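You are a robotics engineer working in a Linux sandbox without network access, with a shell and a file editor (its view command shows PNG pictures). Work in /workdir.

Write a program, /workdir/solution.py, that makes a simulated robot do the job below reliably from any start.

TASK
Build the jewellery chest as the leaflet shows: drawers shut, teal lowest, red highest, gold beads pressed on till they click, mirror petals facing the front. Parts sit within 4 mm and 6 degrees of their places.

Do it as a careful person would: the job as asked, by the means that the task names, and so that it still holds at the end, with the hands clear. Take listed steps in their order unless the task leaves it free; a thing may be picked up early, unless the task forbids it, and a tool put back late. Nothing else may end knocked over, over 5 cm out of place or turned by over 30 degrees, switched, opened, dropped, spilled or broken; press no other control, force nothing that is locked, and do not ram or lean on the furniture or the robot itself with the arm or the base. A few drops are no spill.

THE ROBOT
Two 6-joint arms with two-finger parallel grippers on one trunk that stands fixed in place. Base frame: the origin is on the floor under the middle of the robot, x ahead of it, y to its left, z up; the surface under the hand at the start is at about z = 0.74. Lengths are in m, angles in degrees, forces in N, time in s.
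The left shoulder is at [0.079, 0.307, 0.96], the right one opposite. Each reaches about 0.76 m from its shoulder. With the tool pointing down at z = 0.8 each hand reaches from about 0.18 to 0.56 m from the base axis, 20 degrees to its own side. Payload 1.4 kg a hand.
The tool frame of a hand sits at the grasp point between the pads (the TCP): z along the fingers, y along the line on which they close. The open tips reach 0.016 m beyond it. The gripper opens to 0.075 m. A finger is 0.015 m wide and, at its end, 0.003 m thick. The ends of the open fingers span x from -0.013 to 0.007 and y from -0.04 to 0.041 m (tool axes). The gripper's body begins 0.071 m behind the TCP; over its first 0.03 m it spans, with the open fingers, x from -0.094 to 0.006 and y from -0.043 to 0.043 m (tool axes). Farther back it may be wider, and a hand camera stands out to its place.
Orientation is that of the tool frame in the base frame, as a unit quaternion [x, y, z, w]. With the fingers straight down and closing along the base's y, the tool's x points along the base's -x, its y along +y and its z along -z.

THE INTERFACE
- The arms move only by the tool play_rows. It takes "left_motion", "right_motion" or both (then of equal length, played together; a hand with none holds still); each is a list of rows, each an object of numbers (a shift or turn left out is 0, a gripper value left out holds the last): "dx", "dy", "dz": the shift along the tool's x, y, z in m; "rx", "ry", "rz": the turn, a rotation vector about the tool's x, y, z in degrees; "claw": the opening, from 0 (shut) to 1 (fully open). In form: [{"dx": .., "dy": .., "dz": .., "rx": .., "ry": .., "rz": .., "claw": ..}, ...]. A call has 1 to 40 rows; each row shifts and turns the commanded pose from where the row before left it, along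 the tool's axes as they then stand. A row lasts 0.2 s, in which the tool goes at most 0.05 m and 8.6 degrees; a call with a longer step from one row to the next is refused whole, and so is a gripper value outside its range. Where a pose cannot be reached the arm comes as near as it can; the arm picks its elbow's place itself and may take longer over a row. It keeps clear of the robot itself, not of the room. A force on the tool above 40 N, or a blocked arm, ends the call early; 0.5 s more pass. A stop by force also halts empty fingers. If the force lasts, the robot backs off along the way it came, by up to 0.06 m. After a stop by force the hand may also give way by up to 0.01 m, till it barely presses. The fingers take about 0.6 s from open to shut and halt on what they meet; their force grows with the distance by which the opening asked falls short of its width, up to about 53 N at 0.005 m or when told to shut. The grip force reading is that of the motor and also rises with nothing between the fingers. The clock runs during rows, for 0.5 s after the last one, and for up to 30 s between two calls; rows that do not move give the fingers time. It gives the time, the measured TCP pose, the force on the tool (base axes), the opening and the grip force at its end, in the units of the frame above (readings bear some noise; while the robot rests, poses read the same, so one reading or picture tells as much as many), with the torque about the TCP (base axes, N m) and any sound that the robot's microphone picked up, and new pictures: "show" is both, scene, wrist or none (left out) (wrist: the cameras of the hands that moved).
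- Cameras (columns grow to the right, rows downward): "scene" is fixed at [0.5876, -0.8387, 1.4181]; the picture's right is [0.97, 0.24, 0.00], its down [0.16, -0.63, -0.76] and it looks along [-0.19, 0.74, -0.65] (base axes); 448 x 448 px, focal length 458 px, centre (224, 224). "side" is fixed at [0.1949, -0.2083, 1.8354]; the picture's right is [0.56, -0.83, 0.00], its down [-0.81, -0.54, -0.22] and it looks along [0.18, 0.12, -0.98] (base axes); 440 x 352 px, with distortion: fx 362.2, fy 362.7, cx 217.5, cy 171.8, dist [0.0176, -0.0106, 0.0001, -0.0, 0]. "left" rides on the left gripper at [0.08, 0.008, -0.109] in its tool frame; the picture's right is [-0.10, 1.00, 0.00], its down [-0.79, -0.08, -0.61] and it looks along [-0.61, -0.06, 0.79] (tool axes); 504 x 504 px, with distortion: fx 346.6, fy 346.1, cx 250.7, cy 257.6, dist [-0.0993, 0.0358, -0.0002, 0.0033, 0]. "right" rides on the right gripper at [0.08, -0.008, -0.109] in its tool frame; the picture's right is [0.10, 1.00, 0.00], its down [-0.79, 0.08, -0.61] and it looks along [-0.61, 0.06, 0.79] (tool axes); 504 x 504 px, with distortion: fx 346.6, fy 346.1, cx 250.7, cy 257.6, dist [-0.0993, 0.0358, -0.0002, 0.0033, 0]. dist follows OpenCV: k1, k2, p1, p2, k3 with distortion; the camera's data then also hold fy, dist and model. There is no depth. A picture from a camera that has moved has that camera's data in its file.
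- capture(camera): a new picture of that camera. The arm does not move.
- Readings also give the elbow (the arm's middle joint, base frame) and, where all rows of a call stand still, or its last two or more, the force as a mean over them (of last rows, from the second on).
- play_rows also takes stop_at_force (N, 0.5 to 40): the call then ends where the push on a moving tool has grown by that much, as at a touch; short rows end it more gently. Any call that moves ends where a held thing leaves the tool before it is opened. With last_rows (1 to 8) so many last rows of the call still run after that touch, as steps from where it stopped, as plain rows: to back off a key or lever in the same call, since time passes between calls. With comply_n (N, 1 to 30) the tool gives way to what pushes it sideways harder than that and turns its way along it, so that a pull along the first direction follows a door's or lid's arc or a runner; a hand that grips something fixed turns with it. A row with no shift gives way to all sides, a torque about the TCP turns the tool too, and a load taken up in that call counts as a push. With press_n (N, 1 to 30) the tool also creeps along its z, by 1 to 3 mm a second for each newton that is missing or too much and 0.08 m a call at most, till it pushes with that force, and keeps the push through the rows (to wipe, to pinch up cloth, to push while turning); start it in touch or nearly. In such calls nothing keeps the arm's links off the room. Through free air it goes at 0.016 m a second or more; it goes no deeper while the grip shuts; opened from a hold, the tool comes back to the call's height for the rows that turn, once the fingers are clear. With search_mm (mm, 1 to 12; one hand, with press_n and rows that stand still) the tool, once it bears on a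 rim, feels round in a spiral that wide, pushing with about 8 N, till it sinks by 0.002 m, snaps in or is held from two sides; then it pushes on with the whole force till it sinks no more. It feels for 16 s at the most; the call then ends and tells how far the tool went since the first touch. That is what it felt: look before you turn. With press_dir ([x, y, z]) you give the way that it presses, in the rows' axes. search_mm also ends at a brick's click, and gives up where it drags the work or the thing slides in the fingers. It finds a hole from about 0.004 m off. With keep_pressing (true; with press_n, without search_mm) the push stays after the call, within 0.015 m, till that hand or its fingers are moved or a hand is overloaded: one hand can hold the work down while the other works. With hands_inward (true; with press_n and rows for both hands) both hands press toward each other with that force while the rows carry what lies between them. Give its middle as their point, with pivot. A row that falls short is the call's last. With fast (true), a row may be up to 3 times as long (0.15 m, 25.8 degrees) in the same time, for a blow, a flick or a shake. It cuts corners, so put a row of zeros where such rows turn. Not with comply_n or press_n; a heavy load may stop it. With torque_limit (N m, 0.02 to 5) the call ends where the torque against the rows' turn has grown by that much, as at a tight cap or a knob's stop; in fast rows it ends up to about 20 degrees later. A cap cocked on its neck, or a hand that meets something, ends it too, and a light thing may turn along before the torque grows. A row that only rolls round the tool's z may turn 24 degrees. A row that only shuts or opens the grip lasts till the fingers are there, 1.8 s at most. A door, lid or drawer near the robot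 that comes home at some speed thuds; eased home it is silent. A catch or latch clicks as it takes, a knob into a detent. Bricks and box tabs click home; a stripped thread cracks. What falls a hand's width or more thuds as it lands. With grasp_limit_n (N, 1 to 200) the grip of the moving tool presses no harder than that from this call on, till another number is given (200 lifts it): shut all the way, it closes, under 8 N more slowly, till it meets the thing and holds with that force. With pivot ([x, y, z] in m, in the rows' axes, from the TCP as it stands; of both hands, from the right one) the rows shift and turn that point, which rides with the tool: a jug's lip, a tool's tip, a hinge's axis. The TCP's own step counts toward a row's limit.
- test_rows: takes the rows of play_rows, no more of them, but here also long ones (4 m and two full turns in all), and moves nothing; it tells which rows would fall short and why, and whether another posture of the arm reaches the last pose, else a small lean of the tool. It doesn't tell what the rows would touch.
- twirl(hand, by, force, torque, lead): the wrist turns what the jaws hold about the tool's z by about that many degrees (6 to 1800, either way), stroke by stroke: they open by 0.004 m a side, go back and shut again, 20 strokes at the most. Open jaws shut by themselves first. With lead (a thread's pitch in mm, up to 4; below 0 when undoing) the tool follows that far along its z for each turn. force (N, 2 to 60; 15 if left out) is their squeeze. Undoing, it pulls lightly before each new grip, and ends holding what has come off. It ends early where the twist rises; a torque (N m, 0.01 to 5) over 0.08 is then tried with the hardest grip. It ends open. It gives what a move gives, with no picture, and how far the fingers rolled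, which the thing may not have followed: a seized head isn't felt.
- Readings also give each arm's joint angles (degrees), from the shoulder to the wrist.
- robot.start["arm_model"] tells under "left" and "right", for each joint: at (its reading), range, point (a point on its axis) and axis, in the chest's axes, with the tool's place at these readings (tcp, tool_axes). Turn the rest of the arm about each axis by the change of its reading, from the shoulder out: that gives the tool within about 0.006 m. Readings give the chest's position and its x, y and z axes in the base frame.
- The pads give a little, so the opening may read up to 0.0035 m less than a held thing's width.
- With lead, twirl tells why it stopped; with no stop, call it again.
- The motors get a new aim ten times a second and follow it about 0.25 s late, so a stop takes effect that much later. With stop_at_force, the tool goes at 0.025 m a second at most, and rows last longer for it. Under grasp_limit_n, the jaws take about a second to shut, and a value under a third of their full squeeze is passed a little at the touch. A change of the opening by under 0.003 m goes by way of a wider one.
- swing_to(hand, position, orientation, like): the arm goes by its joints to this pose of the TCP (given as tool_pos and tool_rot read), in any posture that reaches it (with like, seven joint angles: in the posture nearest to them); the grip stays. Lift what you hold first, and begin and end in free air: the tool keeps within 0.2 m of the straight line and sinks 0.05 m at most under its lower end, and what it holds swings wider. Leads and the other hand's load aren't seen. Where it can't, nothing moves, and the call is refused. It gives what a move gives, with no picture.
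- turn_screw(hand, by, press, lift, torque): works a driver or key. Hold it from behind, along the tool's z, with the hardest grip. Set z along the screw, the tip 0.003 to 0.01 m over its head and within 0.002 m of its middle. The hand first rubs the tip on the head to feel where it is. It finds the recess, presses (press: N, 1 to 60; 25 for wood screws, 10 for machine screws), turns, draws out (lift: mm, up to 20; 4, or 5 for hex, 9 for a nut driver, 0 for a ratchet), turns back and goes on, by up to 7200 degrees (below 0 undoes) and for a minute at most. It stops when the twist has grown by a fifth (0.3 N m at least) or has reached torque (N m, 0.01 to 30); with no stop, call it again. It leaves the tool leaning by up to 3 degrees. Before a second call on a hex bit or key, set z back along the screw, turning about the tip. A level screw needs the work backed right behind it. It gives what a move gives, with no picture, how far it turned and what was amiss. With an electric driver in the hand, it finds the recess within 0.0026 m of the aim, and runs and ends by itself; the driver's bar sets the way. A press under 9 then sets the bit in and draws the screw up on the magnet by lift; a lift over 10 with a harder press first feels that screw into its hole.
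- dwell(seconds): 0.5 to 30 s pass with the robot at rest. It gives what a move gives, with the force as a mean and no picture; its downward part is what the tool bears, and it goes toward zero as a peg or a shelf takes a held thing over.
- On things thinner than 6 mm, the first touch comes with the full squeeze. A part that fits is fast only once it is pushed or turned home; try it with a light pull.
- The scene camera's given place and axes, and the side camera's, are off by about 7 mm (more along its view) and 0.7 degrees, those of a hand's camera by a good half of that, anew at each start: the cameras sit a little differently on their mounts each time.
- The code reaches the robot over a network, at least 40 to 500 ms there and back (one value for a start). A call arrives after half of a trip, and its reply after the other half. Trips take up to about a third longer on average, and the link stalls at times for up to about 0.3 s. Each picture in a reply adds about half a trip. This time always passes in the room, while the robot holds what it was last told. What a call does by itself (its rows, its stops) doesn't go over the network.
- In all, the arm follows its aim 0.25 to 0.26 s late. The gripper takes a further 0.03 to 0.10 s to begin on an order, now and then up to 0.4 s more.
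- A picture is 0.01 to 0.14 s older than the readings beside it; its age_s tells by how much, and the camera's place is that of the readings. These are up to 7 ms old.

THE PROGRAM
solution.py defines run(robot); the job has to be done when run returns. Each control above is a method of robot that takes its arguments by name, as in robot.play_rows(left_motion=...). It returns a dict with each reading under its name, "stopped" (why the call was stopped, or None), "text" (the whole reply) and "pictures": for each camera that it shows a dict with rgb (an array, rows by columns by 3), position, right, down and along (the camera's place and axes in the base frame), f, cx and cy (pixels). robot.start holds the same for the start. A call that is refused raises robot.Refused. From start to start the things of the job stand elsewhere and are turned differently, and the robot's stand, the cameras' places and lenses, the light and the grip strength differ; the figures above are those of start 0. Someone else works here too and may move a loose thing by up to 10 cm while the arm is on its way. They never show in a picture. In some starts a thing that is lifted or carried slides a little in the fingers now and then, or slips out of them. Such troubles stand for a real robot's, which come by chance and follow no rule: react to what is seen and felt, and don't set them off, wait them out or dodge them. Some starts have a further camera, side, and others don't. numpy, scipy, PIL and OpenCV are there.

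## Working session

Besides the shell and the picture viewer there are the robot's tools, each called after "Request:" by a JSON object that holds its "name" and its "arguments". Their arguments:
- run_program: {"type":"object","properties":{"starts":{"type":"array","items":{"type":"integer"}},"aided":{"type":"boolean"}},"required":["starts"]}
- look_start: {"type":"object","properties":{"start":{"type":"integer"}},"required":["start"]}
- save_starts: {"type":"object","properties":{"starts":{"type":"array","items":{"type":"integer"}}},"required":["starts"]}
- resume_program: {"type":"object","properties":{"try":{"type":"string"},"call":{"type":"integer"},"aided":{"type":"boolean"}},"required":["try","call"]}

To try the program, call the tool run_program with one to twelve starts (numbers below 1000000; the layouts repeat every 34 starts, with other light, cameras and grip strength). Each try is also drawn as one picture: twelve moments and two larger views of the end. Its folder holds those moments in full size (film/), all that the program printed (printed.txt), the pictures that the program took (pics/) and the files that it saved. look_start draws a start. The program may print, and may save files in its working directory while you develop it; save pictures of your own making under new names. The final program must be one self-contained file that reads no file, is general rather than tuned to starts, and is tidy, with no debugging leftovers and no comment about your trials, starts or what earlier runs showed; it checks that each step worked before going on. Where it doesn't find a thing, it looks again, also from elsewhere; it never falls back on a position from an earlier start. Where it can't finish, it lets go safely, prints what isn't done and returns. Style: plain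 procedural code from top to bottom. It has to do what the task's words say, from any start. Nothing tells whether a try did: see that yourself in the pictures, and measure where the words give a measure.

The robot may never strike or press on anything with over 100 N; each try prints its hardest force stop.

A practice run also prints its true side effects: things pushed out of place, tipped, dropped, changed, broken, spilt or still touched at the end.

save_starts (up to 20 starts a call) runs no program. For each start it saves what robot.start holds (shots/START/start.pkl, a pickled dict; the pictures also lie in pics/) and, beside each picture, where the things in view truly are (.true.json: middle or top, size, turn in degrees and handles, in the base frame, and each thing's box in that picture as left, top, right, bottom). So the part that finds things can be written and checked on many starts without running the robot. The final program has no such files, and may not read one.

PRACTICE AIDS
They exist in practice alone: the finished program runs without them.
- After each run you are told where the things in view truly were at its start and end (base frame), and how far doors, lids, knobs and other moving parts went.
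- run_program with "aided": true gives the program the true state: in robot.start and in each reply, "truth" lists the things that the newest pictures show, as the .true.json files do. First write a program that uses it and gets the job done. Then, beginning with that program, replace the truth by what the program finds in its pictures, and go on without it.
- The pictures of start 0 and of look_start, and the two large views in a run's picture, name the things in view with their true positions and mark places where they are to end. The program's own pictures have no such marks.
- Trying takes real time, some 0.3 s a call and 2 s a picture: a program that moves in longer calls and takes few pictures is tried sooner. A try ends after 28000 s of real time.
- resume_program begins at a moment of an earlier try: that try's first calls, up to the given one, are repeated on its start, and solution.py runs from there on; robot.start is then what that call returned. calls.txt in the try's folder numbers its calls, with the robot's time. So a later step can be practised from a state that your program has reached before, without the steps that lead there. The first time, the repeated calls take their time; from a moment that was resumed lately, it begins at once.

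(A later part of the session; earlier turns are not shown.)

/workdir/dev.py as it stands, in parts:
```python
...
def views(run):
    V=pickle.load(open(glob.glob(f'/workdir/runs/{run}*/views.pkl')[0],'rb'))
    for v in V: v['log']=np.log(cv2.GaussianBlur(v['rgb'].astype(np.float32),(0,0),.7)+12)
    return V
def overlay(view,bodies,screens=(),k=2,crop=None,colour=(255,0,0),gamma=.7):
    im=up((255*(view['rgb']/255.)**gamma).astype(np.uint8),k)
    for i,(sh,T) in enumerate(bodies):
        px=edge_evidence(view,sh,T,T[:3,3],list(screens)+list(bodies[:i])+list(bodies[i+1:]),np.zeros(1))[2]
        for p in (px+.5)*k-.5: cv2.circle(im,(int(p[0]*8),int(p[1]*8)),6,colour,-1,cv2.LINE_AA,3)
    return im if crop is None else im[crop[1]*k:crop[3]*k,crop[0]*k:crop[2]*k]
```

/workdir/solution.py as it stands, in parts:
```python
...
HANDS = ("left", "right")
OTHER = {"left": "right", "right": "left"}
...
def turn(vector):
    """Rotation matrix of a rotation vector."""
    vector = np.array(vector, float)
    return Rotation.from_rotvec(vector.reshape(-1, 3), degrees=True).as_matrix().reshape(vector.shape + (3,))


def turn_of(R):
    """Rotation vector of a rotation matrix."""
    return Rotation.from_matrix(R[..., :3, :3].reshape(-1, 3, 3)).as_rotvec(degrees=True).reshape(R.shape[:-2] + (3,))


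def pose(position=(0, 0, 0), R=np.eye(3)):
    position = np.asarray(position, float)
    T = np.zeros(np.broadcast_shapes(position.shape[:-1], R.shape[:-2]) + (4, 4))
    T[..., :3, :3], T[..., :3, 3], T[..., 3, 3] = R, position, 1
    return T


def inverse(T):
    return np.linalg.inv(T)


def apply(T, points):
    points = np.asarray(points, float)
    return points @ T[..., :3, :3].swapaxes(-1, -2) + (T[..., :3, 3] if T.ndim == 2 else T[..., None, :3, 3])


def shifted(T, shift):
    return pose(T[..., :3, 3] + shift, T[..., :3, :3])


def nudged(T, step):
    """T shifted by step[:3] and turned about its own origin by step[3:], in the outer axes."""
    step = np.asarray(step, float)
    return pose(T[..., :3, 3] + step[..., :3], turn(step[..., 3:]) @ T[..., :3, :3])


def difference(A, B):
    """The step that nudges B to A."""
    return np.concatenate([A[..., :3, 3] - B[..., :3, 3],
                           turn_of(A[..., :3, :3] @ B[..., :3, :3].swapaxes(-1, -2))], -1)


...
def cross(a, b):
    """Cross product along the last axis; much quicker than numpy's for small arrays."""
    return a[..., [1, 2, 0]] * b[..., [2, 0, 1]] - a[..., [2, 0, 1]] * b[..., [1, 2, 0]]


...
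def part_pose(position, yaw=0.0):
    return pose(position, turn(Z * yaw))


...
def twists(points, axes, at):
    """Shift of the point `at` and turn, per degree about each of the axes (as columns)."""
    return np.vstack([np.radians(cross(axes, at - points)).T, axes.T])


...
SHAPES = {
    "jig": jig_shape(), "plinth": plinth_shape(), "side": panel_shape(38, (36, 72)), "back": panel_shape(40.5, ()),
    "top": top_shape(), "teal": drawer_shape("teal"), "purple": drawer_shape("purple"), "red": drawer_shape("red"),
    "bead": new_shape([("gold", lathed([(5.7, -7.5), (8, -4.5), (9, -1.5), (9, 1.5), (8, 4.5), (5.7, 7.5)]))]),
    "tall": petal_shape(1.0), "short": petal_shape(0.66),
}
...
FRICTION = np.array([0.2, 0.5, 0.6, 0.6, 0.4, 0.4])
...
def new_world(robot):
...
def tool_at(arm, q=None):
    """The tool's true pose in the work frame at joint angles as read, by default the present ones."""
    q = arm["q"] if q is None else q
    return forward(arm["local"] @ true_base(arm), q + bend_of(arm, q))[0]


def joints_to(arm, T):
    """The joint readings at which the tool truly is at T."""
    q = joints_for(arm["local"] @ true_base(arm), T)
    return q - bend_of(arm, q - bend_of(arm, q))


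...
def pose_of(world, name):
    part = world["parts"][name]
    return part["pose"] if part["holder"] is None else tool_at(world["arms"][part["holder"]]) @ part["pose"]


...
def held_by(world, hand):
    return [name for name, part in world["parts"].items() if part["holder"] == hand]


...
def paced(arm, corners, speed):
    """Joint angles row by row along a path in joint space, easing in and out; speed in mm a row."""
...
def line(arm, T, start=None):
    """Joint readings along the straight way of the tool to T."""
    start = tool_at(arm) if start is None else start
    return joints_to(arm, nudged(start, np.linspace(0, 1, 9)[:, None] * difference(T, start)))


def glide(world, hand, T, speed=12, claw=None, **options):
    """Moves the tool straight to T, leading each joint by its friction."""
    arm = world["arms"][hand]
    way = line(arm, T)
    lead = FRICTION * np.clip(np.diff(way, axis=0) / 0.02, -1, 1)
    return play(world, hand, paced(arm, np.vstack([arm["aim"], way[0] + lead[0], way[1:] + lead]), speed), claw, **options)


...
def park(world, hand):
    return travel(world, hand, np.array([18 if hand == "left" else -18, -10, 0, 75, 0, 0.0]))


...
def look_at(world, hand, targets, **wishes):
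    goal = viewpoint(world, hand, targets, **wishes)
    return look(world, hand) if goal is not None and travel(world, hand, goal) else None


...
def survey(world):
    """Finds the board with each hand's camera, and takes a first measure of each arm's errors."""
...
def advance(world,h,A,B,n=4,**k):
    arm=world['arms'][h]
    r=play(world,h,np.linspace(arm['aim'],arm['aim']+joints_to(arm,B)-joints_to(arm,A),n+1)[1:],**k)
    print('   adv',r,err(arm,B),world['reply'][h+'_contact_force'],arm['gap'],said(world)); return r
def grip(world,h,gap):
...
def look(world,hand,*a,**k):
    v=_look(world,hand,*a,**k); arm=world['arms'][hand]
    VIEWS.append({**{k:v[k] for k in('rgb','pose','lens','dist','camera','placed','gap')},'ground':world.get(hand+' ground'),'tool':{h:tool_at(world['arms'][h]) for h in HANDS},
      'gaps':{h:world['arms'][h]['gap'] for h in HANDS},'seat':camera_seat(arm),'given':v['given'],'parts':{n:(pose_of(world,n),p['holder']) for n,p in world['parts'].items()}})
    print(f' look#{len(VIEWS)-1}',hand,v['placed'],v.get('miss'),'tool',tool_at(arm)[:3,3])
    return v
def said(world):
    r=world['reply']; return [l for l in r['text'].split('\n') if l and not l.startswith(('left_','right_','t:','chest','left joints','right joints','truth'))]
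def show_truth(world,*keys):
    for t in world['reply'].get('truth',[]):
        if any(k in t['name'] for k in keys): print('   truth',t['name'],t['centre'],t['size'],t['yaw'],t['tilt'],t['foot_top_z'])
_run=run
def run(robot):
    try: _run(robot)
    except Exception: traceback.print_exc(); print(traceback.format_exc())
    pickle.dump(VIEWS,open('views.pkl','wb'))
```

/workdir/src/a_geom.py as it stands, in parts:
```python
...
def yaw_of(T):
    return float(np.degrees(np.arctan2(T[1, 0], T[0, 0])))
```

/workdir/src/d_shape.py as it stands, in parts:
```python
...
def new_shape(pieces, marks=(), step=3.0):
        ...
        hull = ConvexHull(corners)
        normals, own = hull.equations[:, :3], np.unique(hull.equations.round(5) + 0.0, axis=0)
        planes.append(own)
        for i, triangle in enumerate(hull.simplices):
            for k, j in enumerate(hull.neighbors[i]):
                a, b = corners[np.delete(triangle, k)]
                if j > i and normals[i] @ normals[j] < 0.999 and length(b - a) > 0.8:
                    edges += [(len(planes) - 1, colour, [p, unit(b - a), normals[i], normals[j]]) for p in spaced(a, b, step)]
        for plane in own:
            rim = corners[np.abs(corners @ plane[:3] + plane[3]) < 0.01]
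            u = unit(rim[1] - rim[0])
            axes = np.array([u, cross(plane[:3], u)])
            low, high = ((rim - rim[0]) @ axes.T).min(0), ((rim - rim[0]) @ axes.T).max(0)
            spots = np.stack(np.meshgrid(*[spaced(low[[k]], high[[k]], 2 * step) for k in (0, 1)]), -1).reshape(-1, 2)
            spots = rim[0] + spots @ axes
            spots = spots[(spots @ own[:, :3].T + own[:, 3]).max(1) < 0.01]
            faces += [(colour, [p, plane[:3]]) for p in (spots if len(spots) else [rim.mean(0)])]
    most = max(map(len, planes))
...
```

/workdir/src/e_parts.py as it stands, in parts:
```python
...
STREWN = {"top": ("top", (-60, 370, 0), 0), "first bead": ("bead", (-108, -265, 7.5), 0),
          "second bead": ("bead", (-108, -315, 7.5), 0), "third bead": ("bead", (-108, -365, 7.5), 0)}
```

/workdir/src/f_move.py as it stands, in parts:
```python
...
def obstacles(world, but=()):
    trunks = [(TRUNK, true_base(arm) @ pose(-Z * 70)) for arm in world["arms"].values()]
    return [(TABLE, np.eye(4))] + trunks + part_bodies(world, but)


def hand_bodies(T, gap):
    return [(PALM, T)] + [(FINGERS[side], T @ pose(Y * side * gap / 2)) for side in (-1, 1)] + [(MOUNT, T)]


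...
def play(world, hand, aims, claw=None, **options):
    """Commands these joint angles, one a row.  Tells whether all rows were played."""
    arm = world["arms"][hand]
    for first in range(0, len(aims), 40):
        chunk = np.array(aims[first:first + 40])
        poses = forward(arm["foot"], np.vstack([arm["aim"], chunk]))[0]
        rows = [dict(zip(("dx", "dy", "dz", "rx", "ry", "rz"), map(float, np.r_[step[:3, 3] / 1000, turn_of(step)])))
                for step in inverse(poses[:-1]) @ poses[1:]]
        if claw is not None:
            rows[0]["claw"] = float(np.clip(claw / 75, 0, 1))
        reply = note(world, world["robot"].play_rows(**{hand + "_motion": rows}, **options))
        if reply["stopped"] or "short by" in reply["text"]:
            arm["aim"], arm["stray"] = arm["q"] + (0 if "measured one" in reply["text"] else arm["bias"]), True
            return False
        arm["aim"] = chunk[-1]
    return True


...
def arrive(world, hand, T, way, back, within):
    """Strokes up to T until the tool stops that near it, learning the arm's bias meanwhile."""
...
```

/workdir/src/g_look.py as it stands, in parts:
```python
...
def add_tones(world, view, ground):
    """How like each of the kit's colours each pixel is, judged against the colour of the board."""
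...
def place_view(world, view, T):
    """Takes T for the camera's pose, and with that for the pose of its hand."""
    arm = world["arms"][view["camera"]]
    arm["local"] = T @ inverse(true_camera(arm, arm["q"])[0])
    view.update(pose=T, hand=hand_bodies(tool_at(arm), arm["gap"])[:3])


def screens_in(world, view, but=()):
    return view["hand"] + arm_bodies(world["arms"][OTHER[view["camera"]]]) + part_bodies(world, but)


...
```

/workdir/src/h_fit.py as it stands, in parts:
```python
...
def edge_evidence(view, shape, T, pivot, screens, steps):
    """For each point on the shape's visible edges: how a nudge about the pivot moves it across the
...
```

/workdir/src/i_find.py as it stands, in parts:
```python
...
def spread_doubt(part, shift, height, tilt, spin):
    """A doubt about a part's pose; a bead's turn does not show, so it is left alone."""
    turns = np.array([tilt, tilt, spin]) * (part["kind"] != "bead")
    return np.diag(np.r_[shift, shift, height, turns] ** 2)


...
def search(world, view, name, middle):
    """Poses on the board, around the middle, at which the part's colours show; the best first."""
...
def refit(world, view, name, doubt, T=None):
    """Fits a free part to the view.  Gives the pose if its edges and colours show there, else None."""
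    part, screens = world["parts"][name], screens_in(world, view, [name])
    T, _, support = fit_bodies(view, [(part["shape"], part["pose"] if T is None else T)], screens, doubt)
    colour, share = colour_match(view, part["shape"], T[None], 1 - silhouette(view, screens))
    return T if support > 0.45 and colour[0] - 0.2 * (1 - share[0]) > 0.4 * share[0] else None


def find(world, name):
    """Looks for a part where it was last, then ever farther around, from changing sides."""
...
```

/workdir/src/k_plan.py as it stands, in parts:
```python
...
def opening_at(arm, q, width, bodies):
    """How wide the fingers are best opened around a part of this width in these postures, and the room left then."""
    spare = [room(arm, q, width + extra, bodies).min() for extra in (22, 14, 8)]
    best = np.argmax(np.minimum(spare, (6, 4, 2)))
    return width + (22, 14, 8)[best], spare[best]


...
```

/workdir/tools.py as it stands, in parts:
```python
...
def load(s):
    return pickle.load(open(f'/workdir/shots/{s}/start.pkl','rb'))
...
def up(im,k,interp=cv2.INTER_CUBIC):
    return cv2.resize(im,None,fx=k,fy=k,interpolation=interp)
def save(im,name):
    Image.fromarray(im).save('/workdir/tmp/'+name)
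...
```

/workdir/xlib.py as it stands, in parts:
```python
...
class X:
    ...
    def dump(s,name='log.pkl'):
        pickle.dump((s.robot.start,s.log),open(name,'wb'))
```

```bash
cd /workdir; cat > src/l_act.py <<'E'


# ---------------------------------------------------------------- taking hold

def doubt_at(T, doubt, point):
    """Restates a doubt about nudges of T, in its own axes, for nudges about the point in the outer axes."""
    R = T[:3, :3]
    A = np.hstack([np.vstack([R, 0 * R]), twists(T[None, :3, 3], R.T, point)])
    return A @ doubt @ A.T


def slip_doubt(world, name, slip):
    """A held part may have slid and turned on the pads by so much, but hardly across them."""
    part = world["parts"][name]
    spread = np.r_[slip, 0.4, slip, np.array([0.7, slip, 0.7]) * (part["kind"] != "bead")]
    return doubt_at(tool_at(world["arms"][part["holder"]]), np.diag(spread ** 2), pose_of(world, name)[:3, 3])


def see_held(world, view, name, doubt):
    """Corrects a held part's place in its hand by the view.  Gives the doubt that is left, or None."""
    part = world["parts"][name]
    T, doubt, support = fit_bodies(view, [(part["shape"], pose_of(world, name))], screens_in(world, view, [name]), doubt)
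    if support < 0.45:
        return None
    part["pose"] = inverse(tool_at(world["arms"][part["holder"]])) @ T
    return doubt


def still_held(world, name):
    """Whether the fingers still close on the part.  If not, it has to be looked for below them."""
    part = world["parts"][name]
    if part["holder"] and abs(world["arms"][part["holder"]]["gap"] - part["gap"]) > max(1.5, 0.25 * part["gap"]):
        part.update(pose=pose(pose_of(world, name)[:3, 3] * (1, 1, 0)), holder=None, known=False, fallen=True)
    return part["holder"] is not None


def let_go(world, hand, opening):
    """Takes the load off the arm, opens the fingers and draws them back."""
    arm = world["arms"][hand]
    play(world, hand, paced(arm, np.array([arm["aim"], arm["q"] + arm["bias"]]), 20))
    for name in held_by(world, hand):
        world["parts"][name].update(pose=pose_of(world, name), holder=None)
    set_claw(world, hand, opening)
    glide(world, hand, tool_at(arm) @ BACK_OFF)


def grip(world, name, step, opening):
    """Closes in on the part and shuts the fingers, which centre it.  Tells whether it is between them."""
    hand, part, arm = step["hand"], world["parts"][name], world["arms"][step["hand"]]
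    T = pose_of(world, name) @ step["grasp"]
    if arrive(world, hand, T, T[:3, 2], 14, 1.2):
        miss = difference(inverse(tool_at(arm)) @ T, np.eye(4)) * (1, 0, 1, 0, 1, 0)
        set_claw(world, hand, 0)
        if max(step["width"] - 4, 1) < arm["gap"] < step["width"] + 3:
            part.update(pose=nudged(np.eye(4), miss) @ inverse(step["grasp"]), holder=hand, gap=arm["gap"])
            return True
    let_go(world, hand, opening)
    return False


def close_up(world, hand, T, opening):
    """Brings the open hand to a pose from which it can close in on T, and takes a picture there."""
    arm, ready = world["arms"][hand], T @ BACK_OFF
    if travel(world, hand, joints_to(arm, ready), opening) and arrive(world, hand, ready, T[:3, 2], 8, 2.5):
        return look(world, hand)
    return None


def pick(world, name, step):
    hand, part, arm = step["hand"], world["parts"][name], world["arms"][step["hand"]]
    part["pose"], T = step["pick"], step["pick"] @ step["grasp"]
    opening = opening_at(arm, joints_to(arm, np.stack([T, T @ BACK_OFF])), step["width"], obstacles(world, [name]))[0]
    view = park(world, OTHER[hand]) and close_up(world, hand, T, opening)
    seen = refit(world, view, name, spread_doubt(part, 1.5, 0.7, 0.7, 1.5)) if view else None
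    if seen is None:
        return False
    part["pose"] = seen
    return grip(world, name, step, opening) and glide(world, hand, shifted(tool_at(arm), 32 * Z)) and still_held(world, name)


def hand_over(world, name, step):
    taker, giver = step["hand"], OTHER[step["hand"]]
    if not (park(world, taker) and travel(world, giver, step["meeting"][0]) and still_held(world, name)):
        return False
    look(world, giver)
    see_held(world, world["view"], name, slip_doubt(world, name, 4))
    view = close_up(world, taker, pose_of(world, name) @ step["grasp"], step["width"] + 26)
    loose = slip_doubt(world, name, 2) + np.diag([2.0] * 3 + [0.7 * (world["parts"][name]["kind"] != "bead")] * 3) ** 2
    if not view or see_held(world, view, name, loose) is None:
        return False
    width = world["arms"][giver]["gap"]
    if not grip(world, name, step, step["width"] + 26):
        return False
    let_go(world, giver, width + 22)
    return still_held(world, name) and park(world, giver)


# ---------------------------------------------------------------- fitting parts together

def anchor(world, view, job):
    """Moves the view so that the parts which the job builds on show where they are taken to stand."""
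    bodies = [(world["parts"][name]["shape"], world["parts"][name]["pose"]) for name in job["on"]]
    T = bodies[0][1]
    doubt = np.diag(job["play"]) ** 2 + doubt_at(pose(view["pose"][:3, 3]), view["doubt"], T[:3, 3])
    seen, _, support = fit_bodies(view, bodies, screens_in(world, view, job["on"]), doubt)
    if support > 0.45:
        place_view(world, view, T @ inverse(seen) @ view["pose"])
    return support > 0.45


def take_aim(world, name, job, heading):
    """Measures the held part against its place, with its own hand's camera and with the other one."""
    hand = world["parts"][name]["holder"]
    spots = job["mouth"] + np.array([[x, y, 0] for x in (-12, 12) for y in (-12, 12)]) - 4 * job["way"]
    watch = look_at(world, OTHER[hand], np.vstack([spots, spots - 15 * job["way"]]), heading=heading, steep=30, distance=180,
                    but=[name], wanted=28)
    own = look(world, hand)
    anchor(world, own, job)
    doubt = see_held(world, own, name, slip_doubt(world, name, 3))
    if watch and anchor(world, watch, job):
        doubt = slip_doubt(world, name, 3) if doubt is None else doubt
        doubt = see_held(world, watch, name, doubt + np.diag([0.6] * 3 + [0.2 * (world["parts"][name]["kind"] != "bead")] * 3) ** 2)
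    return doubt is not None


def peck(world, name, job, goal, scatter):
    """Sets the part lightly against its place, again and again, till it enters.  Tells whether it did."""
    part, way = world["parts"][name], job["way"]
    hand, arm = part["holder"], world["arms"][part["holder"]]
    touching = shifted(goal, -job["entry"] * way)
    tip = apply(inverse(touching), job["mouth"])
    for offset in scatter:
        T = shifted(touching, offset) @ inverse(part["pose"])
        if not (stroke(world, hand, T, way, 7, 5) and still_held(world, name)):
            return False
        miss = apply(pose_of(world, name), tip) - job["mouth"] - offset
        if miss @ way > 3:
            return True
        arm["bias"] = arm["bias"] + 0.5 * (joints_to(arm, shifted(T, miss @ way * way - miss)) - joints_to(arm, T))
    return False


def shove(world, hand, way, distance, most):
    """Pushes the tool so far along the way, leading it by up to `most` and steering it back onto its line."""
    arm = world["arms"][hand]
    start, steer, lead, gone = tool_at(arm), np.zeros(6), 5.0, 0.0
    for _ in range(60):
        on_line = shifted(start, gone * way)
        steer = np.clip(steer + 0.4 * (joints_to(arm, on_line) - arm["q"]), -4, 4)
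        along = joints_to(arm, shifted(on_line, way)) - joints_to(arm, on_line)
        aim = joints_to(arm, on_line) + lead * along + FRICTION * np.sign(along) + arm["bias"] + steer
        played = play(world, hand, paced(arm, np.array([arm["aim"], aim]), 12))
        before, gone = gone, (tool_at(arm) - start)[:3, 3] @ way
        if not played or "click" in world["reply"]["text"] or gone > distance or (lead >= most and gone < before + 0.7):
            break
        lead = min(lead + 4, most) if gone < before + 2 else max(lead - 1, 5)
    return gone


def put(world, name, job, goal):
    part, way = world["parts"][name], job["way"]
    hand, arm = part["holder"], world["arms"][part["holder"]]
    chance, hover = np.random.default_rng(len(arm["sightings"])), shifted(goal, -(job["entry"] + 8) * way)
    if not (park(world, OTHER[hand]) and travel(world, hand, joints_to(arm, shifted(hover, -17 * way) @ inverse(part["pose"])))):
        return False
    see_held(world, look(world, hand), name, slip_doubt(world, name, 4))
    for turn_count, heading in enumerate(job["headings"]):
        if not (still_held(world, name) and arrive(world, hand, hover @ inverse(part["pose"]), way, 8, 1.5)):
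            return False
        if not take_aim(world, name, job, heading):
            continue
        arrive(world, hand, hover @ inverse(part["pose"]), way, 8, 1.0)
        scatter = cross(way, chance.normal(size=(8, 3))) * 0.35 * turn_count
        if peck(world, name, job, goal, scatter):
            break
    else:
        return False
    shove(world, hand, way, (goal - pose_of(world, name))[:3, 3] @ way - job["short"], job["most"])
    q = joints_to(arm, np.stack([tool_at(arm), tool_at(arm) @ BACK_OFF]))
    let_go(world, hand, opening_at(arm, q, arm["gap"], obstacles(world, [name]))[0])
    return True
E
cat > src/m_run.py <<'E'


# ---------------------------------------------------------------- the leaflet's steps

def new_job(goal, way, entry, mouth, on, play=(1, 1, 0.3, 0.2, 0.2, 1), short=-1.0, most=16, headings=(0, -60, 60, 0)):
    """The part enters the mouth along the way, and is home at the goal after `entry` mm."""
    return {"goal": goal, "way": way, "entry": entry, "mouth": np.array(mouth, float), "on": on, "play": play,
            "short": short, "most": most, "headings": headings}


def leaflet():
    walls = ["plinth", "first side panel", "second side panel", "back panel"]
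    jobs = {"first side panel": new_job(part_pose((1.5, 44, 22)), -Z, 14.5, (1.5, 44, 22), walls[:1]),
            "second side panel": new_job(part_pose((1.5, -44, 22), 180), -Z, 14.5, (1.5, -44, 22), walls[:2]),
            "back panel": new_job(part_pose((37, 0, 22), -90), -Z, 14.5, (37, 0, 22), walls[:3]),
            "top": new_job(part_pose((0, 0, 130.5)), -Z, 7, (0, 0, 137.5), walls)}
    for k, colour in enumerate(("teal", "purple", "red")):
        jobs[colour + " drawer"] = new_job(part_pose((-36.5, 0, 22 + 36 * k)), X, 66.5, (-36.5, 0, 38 + 36 * k), walls + ["top"], short=15)
    for k, (name, colour) in enumerate((("first", "teal"), ("second", "purple"), ("third", "red"))):
        jobs[name + " bead"] = new_job(pose((-49, 0, 38.5 + 36 * k), turn(-90 * Y)), X, 9.5, (-51, 0, 38.5 + 36 * k), [colour + " drawer"],
                                       play=(1.5, 1.2, 0.6, 0.5, 0.5, 1), most=90)
    for name, y in (("first short petal", -36.5), ("second short petal", 36.5), ("tall petal", 0)):
        jobs[name] = new_job(part_pose((18, y, 152.5), -90), -Z, 10.5, (18, y, 152.5), ["top"])
    return jobs


def mount(world, name, job):
    part = world["parts"][name]
    for _ in range(5):
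        if not still_held(world, name) and not find(world, name):
            continue
        steps = plan(world, name, shifted(job["goal"], -max(job["short"], 0) * job["way"]), job["way"], job["entry"] - max(job["short"], 0))
        if steps is None:
            return False
        if not (part["holder"] or pick(world, name, steps[0])) or not all(hand_over(world, name, step) for step in steps[1:]):
            continue
        goal = pose(job["goal"][:3, 3], steps[-1]["put"][:3, :3])
        if put(world, name, job, goal):
            part["pose"] = goal
            return True
    return False


def run(robot):
    world = new_world(robot)
    if not survey(world):
        print("Not done: the board was not found.")
        return
    for name in STREWN:
        find(world, name)
    for name, job in leaflet().items():
        if not mount(world, name, job):
            print("Not done:", name)
            break
    for hand in HANDS:
        park(world, hand)
E
sed -i 's/    look(world, giver)\n//' src/l_act.py
python - <<'E'
p='/workdir/src/l_act.py'; s=open(p).read()
s=s.replace('''    look(world, giver)
    see_held(world, world["view"], name, slip_doubt(world, name, 4))''','''    see_held(world, look(world, giver), name, slip_doubt(world, name, 4))''')
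open(p,'w').write(s)
E
cat > tmp/devlog.py <<'E'
import pickle, traceback, time, base64, zlib
np.set_printoptions(suppress=True,precision=2,linewidth=200)
VIEWS=[]; DEPTH=[0]; W=[None]
def P(*a): print(' '*DEPTH[0]+'%.1f'%(W[0]['reply']['t'] if W[0] else 0),*a)
def said(world):
    r=world['reply']; return [l for l in r['text'].split('\n') if l and not l.startswith(('left_','right_','t:','chest','left joints','right joints','truth'))]
def show_truth(world,*keys):
    for t in world['reply'].get('truth',[]):
        if any(k in t['name'] for k in keys): print('   truth',t['name'],t['centre'],t['size'],t['yaw'],t['tilt'],t['foot_top_z'])
def brief(x):
    if isinstance(x,np.ndarray) and x.shape==(4,4): return 'T'+str(np.r_[x[:3,3],turn_of(x)].round(1).tolist())
    if isinstance(x,np.ndarray) and x.shape==(6,6): return 'sd'+str(np.sqrt(np.abs(np.diag(x))).round(2).tolist())
    if isinstance(x,np.ndarray): return str(x.round(1).tolist()) if x.size<8 else 'arr'
    if isinstance(x,(float,np.floating)): return '%.2f'%x
    if isinstance(x,(str,int,bool,np.bool_)) or x is None: return str(x)
    if isinstance(x,tuple): return '('+','.join(map(brief,x))+')'
    return '.'
def traced(name,enter=True):
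    f=globals()[name]
    def g(*a,**k):
        if enter: P('>',name,*[brief(x) for x in a if brief(x)!='.'])
        DEPTH[0]+=1; t=time.process_time()
        try: r=f(*a,**k)
        finally: DEPTH[0]-=1
        t=time.process_time()-t
        if not enter or r is None or r is False: P('<',name,*([] if enter else [x for x in a if isinstance(x,str)]),brief(r),'cpu %.1f'%t if t>3 else '')
        return r
    globals()[name]=g
_look=look
def look(world,hand,*a,**k):
    v=_look(world,hand,*a,**k); arm=world['arms'][hand]
    VIEWS.append({**{k:v[k] for k in('rgb','pose','lens','dist','camera','placed','doubt','hand')},'ground':world.get(hand+' ground'),'state':state_of(world),'t':world['reply']['t'],'truth':world['reply'].get('truth')})
    VIEWS[-1]['hand']=[T for _,T in v['hand']]; v['no']=len(VIEWS)-1
    P(f'look#{len(VIEWS)-1}',hand,v['placed'],brief(v.get('miss')),'tool',brief(tool_at(arm)[:3,3]))
    return v
_fit=fit_bodies
def fit_bodies(view,bodies,screens,doubt):
    r=_fit(view,bodies,screens,doubt)
    P('fit#%s'%view.get('no'),[k for k,s in SHAPES.items() if s is bodies[0][0]],'moved',brief(difference(r[0],bodies[0][1])),brief(r[1]),'sup %.2f'%r[2])
    if 'no' in view: VIEWS[view['no']].setdefault('fits',[]).append((view['pose'],[([k for k,s in SHAPES.items() if s is sh][0],r[0]@inverse(bodies[0][1])@T) for sh,T in bodies]))
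    return r
_note=note
def note(world,reply):
    W[0]=world; r=_note(world,reply); s=[l for l in said(world) if not l.startswith(('Moved','ok','done'))]
    if reply.get('stopped') or any(k in reply.get('text','') for k in ('click','thud','short by','sound','heard','left the')): P('!!',reply.get('stopped'),s)
    return r
_stroke=stroke
def stroke(world,hand,T,way,back,beyond=0.0):
    r=_stroke(world,hand,T,way,back,beyond); P('stroke',hand,beyond,brief(difference(tool_at(world['arms'][hand]),T)),'' if r else 'FAILED'); return r
_claw=set_claw
def set_claw(world,hand,gap):
    _claw(world,hand,gap); P('claw',hand,brief(float(gap)),'->',brief(world['arms'][hand]['gap']))
_plan=plan
def plan(world,name,*a):
    t=time.process_time(); st=_plan(world,name,*a)
    P('plan',name,'%.1fs'%(time.process_time()-t),st and [(s['hand'],brief(s['grasp'][:3,3]),brief(s['grasp'][:3,2]),s['width']) for s in st]); return st
_shove=shove
def shove(world,hand,way,distance,most):
    global play
    old=play; arm=world['arms'][hand]; T0=tool_at(arm)
    def play(w,h,aims,*a,**k):
        r=old(w,h,aims,*a,**k); P('  push',brief(difference(tool_at(arm),T0)),'lead',brief(difference(tool_at(arm,arm['aim']-arm['bias']),tool_at(arm))),'F',w['reply'][h+'_contact_force']); return r
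    P('shove',brief(float(distance)))
    try: return _shove(world,hand,way,distance,most)
    finally: play=old
def state_of(world):
    return pickle.loads(pickle.dumps({**{k:v for k,v in world.items() if k not in('robot','reply','parts') and 'grasps' not in k},'parts':{n:{k:v for k,v in p.items() if k!='shape'} for n,p in world['parts'].items()}}))
def restore(robot,state):
    w=dict(state,robot=robot); w['parts']={n:dict(p,shape=SHAPES[p['kind']]) for n,p in state['parts'].items()}; note(w,robot.start); return w
for _n in ('find','pick','hand_over','put','take_aim','peck','grip','let_go'): traced(_n)
for _n in ('travel',): 
    _tr=travel
    def travel(*a,**k):
        r=_tr(*a,**k)
        if not r: P('travel FAILED',a[1])
        return r
CHECK={}
_mount=mount
def mount(world,name,job):
    CHECK[name]=(world['reply']['t'],state_of(world)); print('=====',name,'t',world['reply']['t'])
    if name==globals().get('STOP'): return False
    return _mount(world,name,job)
_run=run
def run(robot):
    try:
        if 'RESUME' in globals():
            first,state=pickle.loads(zlib.decompress(base64.b64decode(RESUME))); world=restore(robot,state)
            jobs=leaflet(); names=list(jobs)
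            for name in names[names.index(first):]:
                if not mount(world,name,jobs[name]): print('Not done:',name); break
            for hand in HANDS: park(world,hand)
        else: _run(robot)
    except Exception: print(traceback.format_exc())
    pickle.dump(VIEWS,open('views.pkl','wb')); pickle.dump(CHECK,open('check.pkl','wb'))
E
cat > mk.py <<'E'
"""mk.py [--from RUN job] [--stop job] [extra files]: builds a dev solution; prints the call to resume from"""
import sys,glob,pickle,base64,zlib
a=sys.argv[1:]; tail=''
src=''.join(open(f).read() for f in sorted(glob.glob('/workdir/src/*.py')))+'\n\n'+open('/workdir/tmp/devlog.py').read()
while a:
    if a[0]=='--from':
        d=glob.glob(f'/workdir/runs/{a[1]}*')[0]; C=pickle.load(open(d+'/check.pkl','rb')); n=[k for k in C if k.startswith(a[2])][0]; t,state=C[n]
        tail+='RESUME=%r\n'%base64.b64encode(zlib.compress(pickle.dumps((n,state))))
        calls=[l.split() for l in open(d+'/calls.txt') if l.strip()]
        print(d,t,[c for c in calls if abs(float(c[1])-t)<0.06]); a=a[3:]
    elif a[0]=='--stop': tail+='STOP=[k for k in leaflet() if k.startswith(%r)][0]\n'%a[1]; a=a[2:]
    else: src+='\n\n'+open(a[0]).read(); a=a[1:]
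src+='\n'+tail; compile(src,'solution.py','exec'); open('/workdir/solution.py','w').write(src)
E
python mk.py --stop back
```

```text
(no output)
```

Request:
{"name": "run_program", "arguments": {"starts": [0]}}

```text
start 0: the program ran to its end; ended at 35 s after 18 calls; force stops 0; side effects: none; picture: runs/016_start0/film.png
truly, at the start (base frame, m): chest side panel middle [0.53, -0.018, 0.816], turned 0.0 degrees; chest side panel middle [0.53, 0.04, 0.816], turned 0.0 degrees; chest back panel middle [0.53, 0.101, 0.816], turned 0.0 degrees; marble chest top middle [0.409, 0.253, 0.759], turned -28.0 degrees; teal chest drawer middle [0.403, -0.315, 0.765], turned -90.0 degrees; purple chest drawer middle [0.533, -0.315, 0.765], turned -90.0 degrees; red chest drawer middle [0.533, -0.445, 0.765], turned -90.0 degrees; tall crest petal middle [0.391, -0.016, 0.791], turned 0.0 degrees; short crest petal middle [0.39, 0.042, 0.779], turned 0.0 degrees; short crest petal middle [0.39, 0.1, 0.779], turned 0.0 degrees; gold drawer bead middle [0.395, -0.415, 0.755], turned -90.0 degrees; gold drawer bead middle [0.389, -0.456, 0.755], turned -72.0 degrees; gold drawer bead middle [0.395, -0.515, 0.755], turned -90.0 degrees; grey project board middle [0.455, -0.15, 0.753], turned -90.0 degrees; marble chest plinth middle [0.503, -0.15, 0.759], turned -90.0 degrees
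truly, at the end (base frame, m): chest side panel middle [0.53, -0.018, 0.816], turned 0.0 degrees; chest side panel middle [0.53, 0.04, 0.816], turned 0.0 degrees; chest back panel middle [0.53, 0.101, 0.816], turned 0.0 degrees; marble chest top middle [0.409, 0.253, 0.759], turned -28.0 degrees; teal chest drawer middle [0.403, -0.315, 0.765], turned -90.0 degrees; purple chest drawer middle [0.533, -0.315, 0.765], turned -90.0 degrees; red chest drawer middle [0.533, -0.445, 0.765], turned -90.0 degrees; tall crest petal middle [0.391, -0.016, 0.791], turned 0.0 degrees; short crest petal middle [0.39, 0.042, 0.779], turned 0.0 degrees; short crest petal middle [0.39, 0.1, 0.779], turned 0.0 degrees; gold drawer bead middle [0.395, -0.415, 0.755], turned -90.0 degrees; gold drawer bead middle [0.389, -0.456, 0.755], turned -72.0 degrees; gold drawer bead middle [0.395, -0.515, 0.755], turned -90.0 degrees; grey project board middle [0.455, -0.15, 0.753], turned -90.0 degrees; marble chest plinth middle [0.503, -0.15, 0.759], turned -90.0 degrees
0.0 fit#None [] moved [1.7, -2.9, -1.3, 0.0, 0.0, 0.0] sd[0.11, 0.06, 0.29, 0.0, 0.0, 0.0] sup 0.84
0.9 fit#None [] moved [2.5, 2.2, 3.7, 0.0, 0.0, 0.0] sd[0.12, 0.06, 0.34, 0.0, 0.0, 0.0] sup 0.72
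7.0 look#0 right True [-3.0, 149.7, 4.7, -2.9, 0.1, -1.1] tool [-76.9, 100.5, 207.8]
9.9 look#1 right True [3.4, 1.9, 0.3, 0.4, 0.3, 0.2] tool [-13.7, -20.8, 126.2]
14.0 look#2 right True [0.5, -0.9, -0.6, 0.1, 0.2, 0.0] tool [-53.7, 5.6, 98.1]
22.6 look#3 left True [-22.6, -16.1, 0.9, -4.9, -2.7, 5.2] tool [-99.7, 67.7, 197.5]
25.4 look#4 left True [0.6, 0.6, 0.6, -0.2, -0.2, -0.3] tool [-26.6, 49.6, 132.6]
29.6 look#5 left True [0.1, -0.4, -2.2, -0.2, 0.1, 0.0] tool [-62.4, -6.4, 111.5]
29.6 > find top
 34.8 look#6 left True [0.3, -1.0, -0.1, 0.1, 0.1, -0.3] tool [-86.8, 367.0, 103.8]
Traceback (most recent call last):
  File "solution.py", line 1518, in run
    else: _run(robot)
          ~~~~^^^^^^^
  File "solution.py", line 1418, in run
    find(world, name)
    ~~~~^^^^^^^^^^^^^
  File "solution.py", line 1449, in g
    try: r=f(*a,**k)
           ~^^^^^^^^
  File "solution.py", line 991, in find
    for guess in search(world, view, name, spot) if T is None else []:
                 ~~~~~~^^^^^^^^^^^^^^^^^^^^^^^^^
  File "solution.py", line 961, in search
    scores = colour_match(view, shape, nudged(np.eye(4), tried) @ rest, free)[0]
             ~~~~~~~~~~~~^^^^^^^^^^^^^^^^^^^^^^^^^^^^^^^^^^^^^^^^^^^^^^^^^^^^
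  File "solution.py", line 944, in colour_match
    scores.append(((seen * sample(view["like"][colour], pixels)).sum(1) + 0.2 * (facing - seen).sum(1)) / facing.sum(1))
                                  ~~~~~~~~~~~~^^^^^^^^
KeyError: np.str_('slot')
```

```bash
cd /workdir; python - <<'E'
p='src/d_shape.py'; s=open(p).read()
s=s.replace("        for plane in own:\n","        for plane in own if len(planes) <= len(pieces) else []:\n")
open(p,'w').write(s)
p='dev.py'; s=open(p).read()
s+='''
def revive(v):
    "world and view of a saved look"
    st=pickle.loads(pickle.dumps(v['state'])); w=dict(st); w['parts']={n:dict(p,shape=SHAPES[p['kind']]) for n,p in st['parts'].items()}
    v=dict(v); a=w['arms'][v['camera']]; v['hand']=hand_bodies(tool_at(a),a['gap'])[:3]; add_tones(w,v,v['ground']); return w,v
def shown(v,k=1,crop=None,model=False):
    "saved view with its fits drawn"
    w,v=revive(v); im=up((255*(v['rgb']/255.)**.7).astype(np.uint8),k)
    F=[(v['pose'],[(p['kind'],pose_of(w,n)) for n,p in w['parts'].items() if p['known']])] if model else v.get('fits',[])
    for (T,bodies),col in zip(F,[(255,0,0),(0,255,0),(0,80,255),(255,255,0)]*3):
        u=dict(v,pose=T); B=[(SHAPES[n],P) for n,P in bodies]
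        for i,(sh,P) in enumerate(B):
            px=edge_evidence(u,sh,P,P[:3,3],B[:i]+B[i+1:]+v['hand'],np.zeros(1))[2]
            for p in (px+.5)*k-.5: cv2.circle(im,(int(p[0]*8),int(p[1]*8)),5,col,-1,cv2.LINE_AA,3)
    return im if crop is None else im[int(crop[1]*k):int(crop[3]*k),int(crop[0]*k):int(crop[2]*k)]
'''
open(p,'w').write(s)
E
python - <<'E'
exec(open('/workdir/dev.py').read())
import time
V=views('016'); w,v=revive(V[6]); t=time.time()
G=search(w,v,'top',np.array([-60,370,10.])); print(time.time()-t,[(T[:3,3],yaw_of(T)) for T in G])
T=refit(w,v,'top',spread_doubt(w['parts']['top'],4,1.5,2.5,5),G[0]); print(T[:3,3],turn_of(T))
save(overlay(v,[(SHAPES['top'],T)],k=1),'a.png')
E
python mk.py --stop back
```

```text
0.827833890914917 [(array([-99.15, 408.81,   0.  ]), 61.96181762566569)]
[-93.89 403.91  -0.26] [ 0.8  -1.76 62.07]
```

Request:
{"name": "run_program", "arguments": {"starts": [0]}}

```text
start 0: the program ran to its end; ended at 203 s after 99 calls; force stops 0; side effects: none; picture: runs/017_start0/film.png
truly, at the start (base frame, m): chest side panel middle [0.53, -0.018, 0.816], turned 0.0 degrees; chest side panel middle [0.53, 0.04, 0.816], turned 0.0 degrees; chest back panel middle [0.53, 0.101, 0.816], turned 0.0 degrees; marble chest top middle [0.409, 0.253, 0.759], turned -28.0 degrees; teal chest drawer middle [0.403, -0.315, 0.765], turned -90.0 degrees; purple chest drawer middle [0.533, -0.315, 0.765], turned -90.0 degrees; red chest drawer middle [0.533, -0.445, 0.765], turned -90.0 degrees; tall crest petal middle [0.391, -0.016, 0.791], turned 0.0 degrees; short crest petal middle [0.39, 0.042, 0.779], turned 0.0 degrees; short crest petal middle [0.39, 0.1, 0.779], turned 0.0 degrees; gold drawer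 bead middle [0.395, -0.415, 0.755], turned -90.0 degrees; gold drawer bead middle [0.389, -0.456, 0.755], turned -72.0 degrees; gold drawer bead middle [0.395, -0.515, 0.755], turned -90.0 degrees; grey project board middle [0.455, -0.15, 0.753], turned -90.0 degrees; marble chest plinth middle [0.503, -0.15, 0.759], turned -90.0 degrees
truly, at the end (base frame, m): chest side panel middle [0.506, -0.11, 0.82], turned 0.0 degrees; chest side panel middle [0.506, -0.189, 0.82], turned 180.0 degrees; chest back panel middle [0.53, 0.101, 0.816], turned 0.0 degrees; marble chest top middle [0.409, 0.253, 0.759], turned -28.0 degrees; teal chest drawer middle [0.403, -0.315, 0.765], turned -90.0 degrees; purple chest drawer middle [0.533, -0.315, 0.765], turned -90.0 degrees; red chest drawer middle [0.533, -0.445, 0.765], turned -90.0 degrees; tall crest petal middle [0.391, -0.016, 0.791], turned 0.0 degrees; short crest petal middle [0.39, 0.042, 0.779], turned 0.0 degrees; short crest petal middle [0.39, 0.1, 0.779], turned 0.0 degrees; gold drawer bead middle [0.395, -0.415, 0.755], turned -90.0 degrees; gold drawer bead middle [0.389, -0.456, 0.755], turned -72.0 degrees; gold drawer bead middle [0.395, -0.515, 0.755], turned -90.0 degrees
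right 0.0 [0.5, 1.3, -0.5, 0.1, -0.3, 0.2] 
  138.9 stroke right 0.0 [-0.6, 0.3, 1.8, 0.3, 0.1, 0.0] 
  140.9 stroke right 0.0 [-0.4, -1.2, -1.6, -0.0, -0.0, -0.1] 
  142.8 stroke right 0.0 [-0.4, 0.4, -0.4, -0.3, 0.1, 0.1] 
  144.6 claw right 0.00 -> 4.10
 144.6 > let_go left 26.40
  146.8 claw left 26.40 -> 26.30
 148.7 < let_go None 
154.4 > put second side panel T[1.5, -44.0, 22.0, 0.0, 0.0, 180.0]
 161.9 look#19 right True [0.9, 0.5, 0.2, -0.2, 0.1, -0.3] tool [-21.4, -47.2, 160.0]
 161.9 fit#19 ['side'] moved [0.8, 1.4, 0.1, 0.6, 0.9, -0.4] sd[1.77, 0.12, 0.4, 0.11, 0.85, 0.12] sup 0.89
 163.9 stroke right 0.0 [-3.6, 1.0, -3.9, 0.4, 0.6, 0.1] 
 166.3 stroke right 0.0 [-0.4, -1.0, -1.6, -0.2, -0.2, -0.0] 
 168.0 stroke right 0.0 [-1.3, 0.2, -0.0, -0.0, 0.5, 0.2] 
 168.0 > take_aim second side panel 0
  178.6 look#20 left True [-0.3, 0.3, 0.5, 0.1, 0.1, 0.2] tool [-132.1, 79.5, 138.4]
  178.6 look#21 right True [1.1, -1.9, -1.3, 0.1, -0.2, 0.1] tool [-26.0, -44.0, 138.8]
  178.6 fit#21 ['plinth'] moved [1.1, 0.4, -0.1, -0.1, -0.0, -0.2] sd[0.25, 0.21, 0.12, 0.12, 0.11, 0.15] sup 0.95
  178.6 fit#21 ['side'] moved [-0.1, -0.1, -0.1, -0.1, 0.3, -0.0] sd[1.63, 0.14, 0.38, 0.11, 0.74, 0.11] sup 0.94
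  178.6 fit#20 ['plinth'] moved [-0.4, 0.1, -0.2, -0.1, -0.1, -0.2] sd[0.4, 0.26, 0.17, 0.11, 0.14, 0.17] sup 0.98
  178.6 fit#20 ['side'] moved [-1.5, -0.7, 1.4, 0.2, -0.5, -0.0] sd[0.47, 0.44, 0.16, 0.19, 0.25, 0.18] sup 0.87
 181.3 stroke right 0.0 [-1.0, 0.3, 0.1, -0.3, 0.0, 0.2] 
 183.1 stroke right 0.0 [0.3, -0.2, -0.1, 0.3, -0.2, -0.0] 
 183.1 > peck second side panel T[1.5, -44.0, 22.0, 0.0, 0.0, 180.0] arr
  185.1 stroke right 5 [1.0, -0.8, -4.1, 0.3, -0.3, -0.0] 
 185.1 shove 11.50
 185.8   push [0.4, -0.8, -5.1, -0.0, -0.0, -0.4] lead [-3.3, 0.3, -5.1, 0.0, 0.4, 0.1] F [-0.6, 0.4, 0.4]
 186.6   push [0.7, -0.6, -9.7, -0.0, -0.1, -0.4] lead [-3.9, 0.4, -5.6, 0.0, 0.5, 0.2] F [-0.3, 0.3, 1.5]
 187.6   push [0.2, -0.8, -10.1, 0.1, -0.3, -0.3] lead [-3.9, 0.8, -9.7, -0.1, 0.8, 0.3] F [-2.5, -0.9, 4.5]
 188.4   push [0.2, -0.4, -10.5, 0.1, -0.7, -0.4] lead [-4.1, 0.7, -13.7, -0.2, 1.3, 0.6] F [-5.5, -1.0, 8.7]
 189.2   push [2.6, -0.9, -11.3, 0.1, -1.2, -0.2] lead [-6.9, 1.2, -17.4, -0.1, 2.1, 0.5] F [-7.5, -0.7, 9.1]
 189.9   push [2.8, -0.6, -11.6, 0.1, -1.5, -0.2] lead [-8.4, 1.2, -20.8, -0.2, 2.8, 0.6] F [-8.3, -1.1, 11.1]
 189.9 > let_go right 26.60
  192.5 claw right 26.60 -> 26.40
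 194.5 < let_go None 
===== back panel t 194.5
Not done: back panel
```

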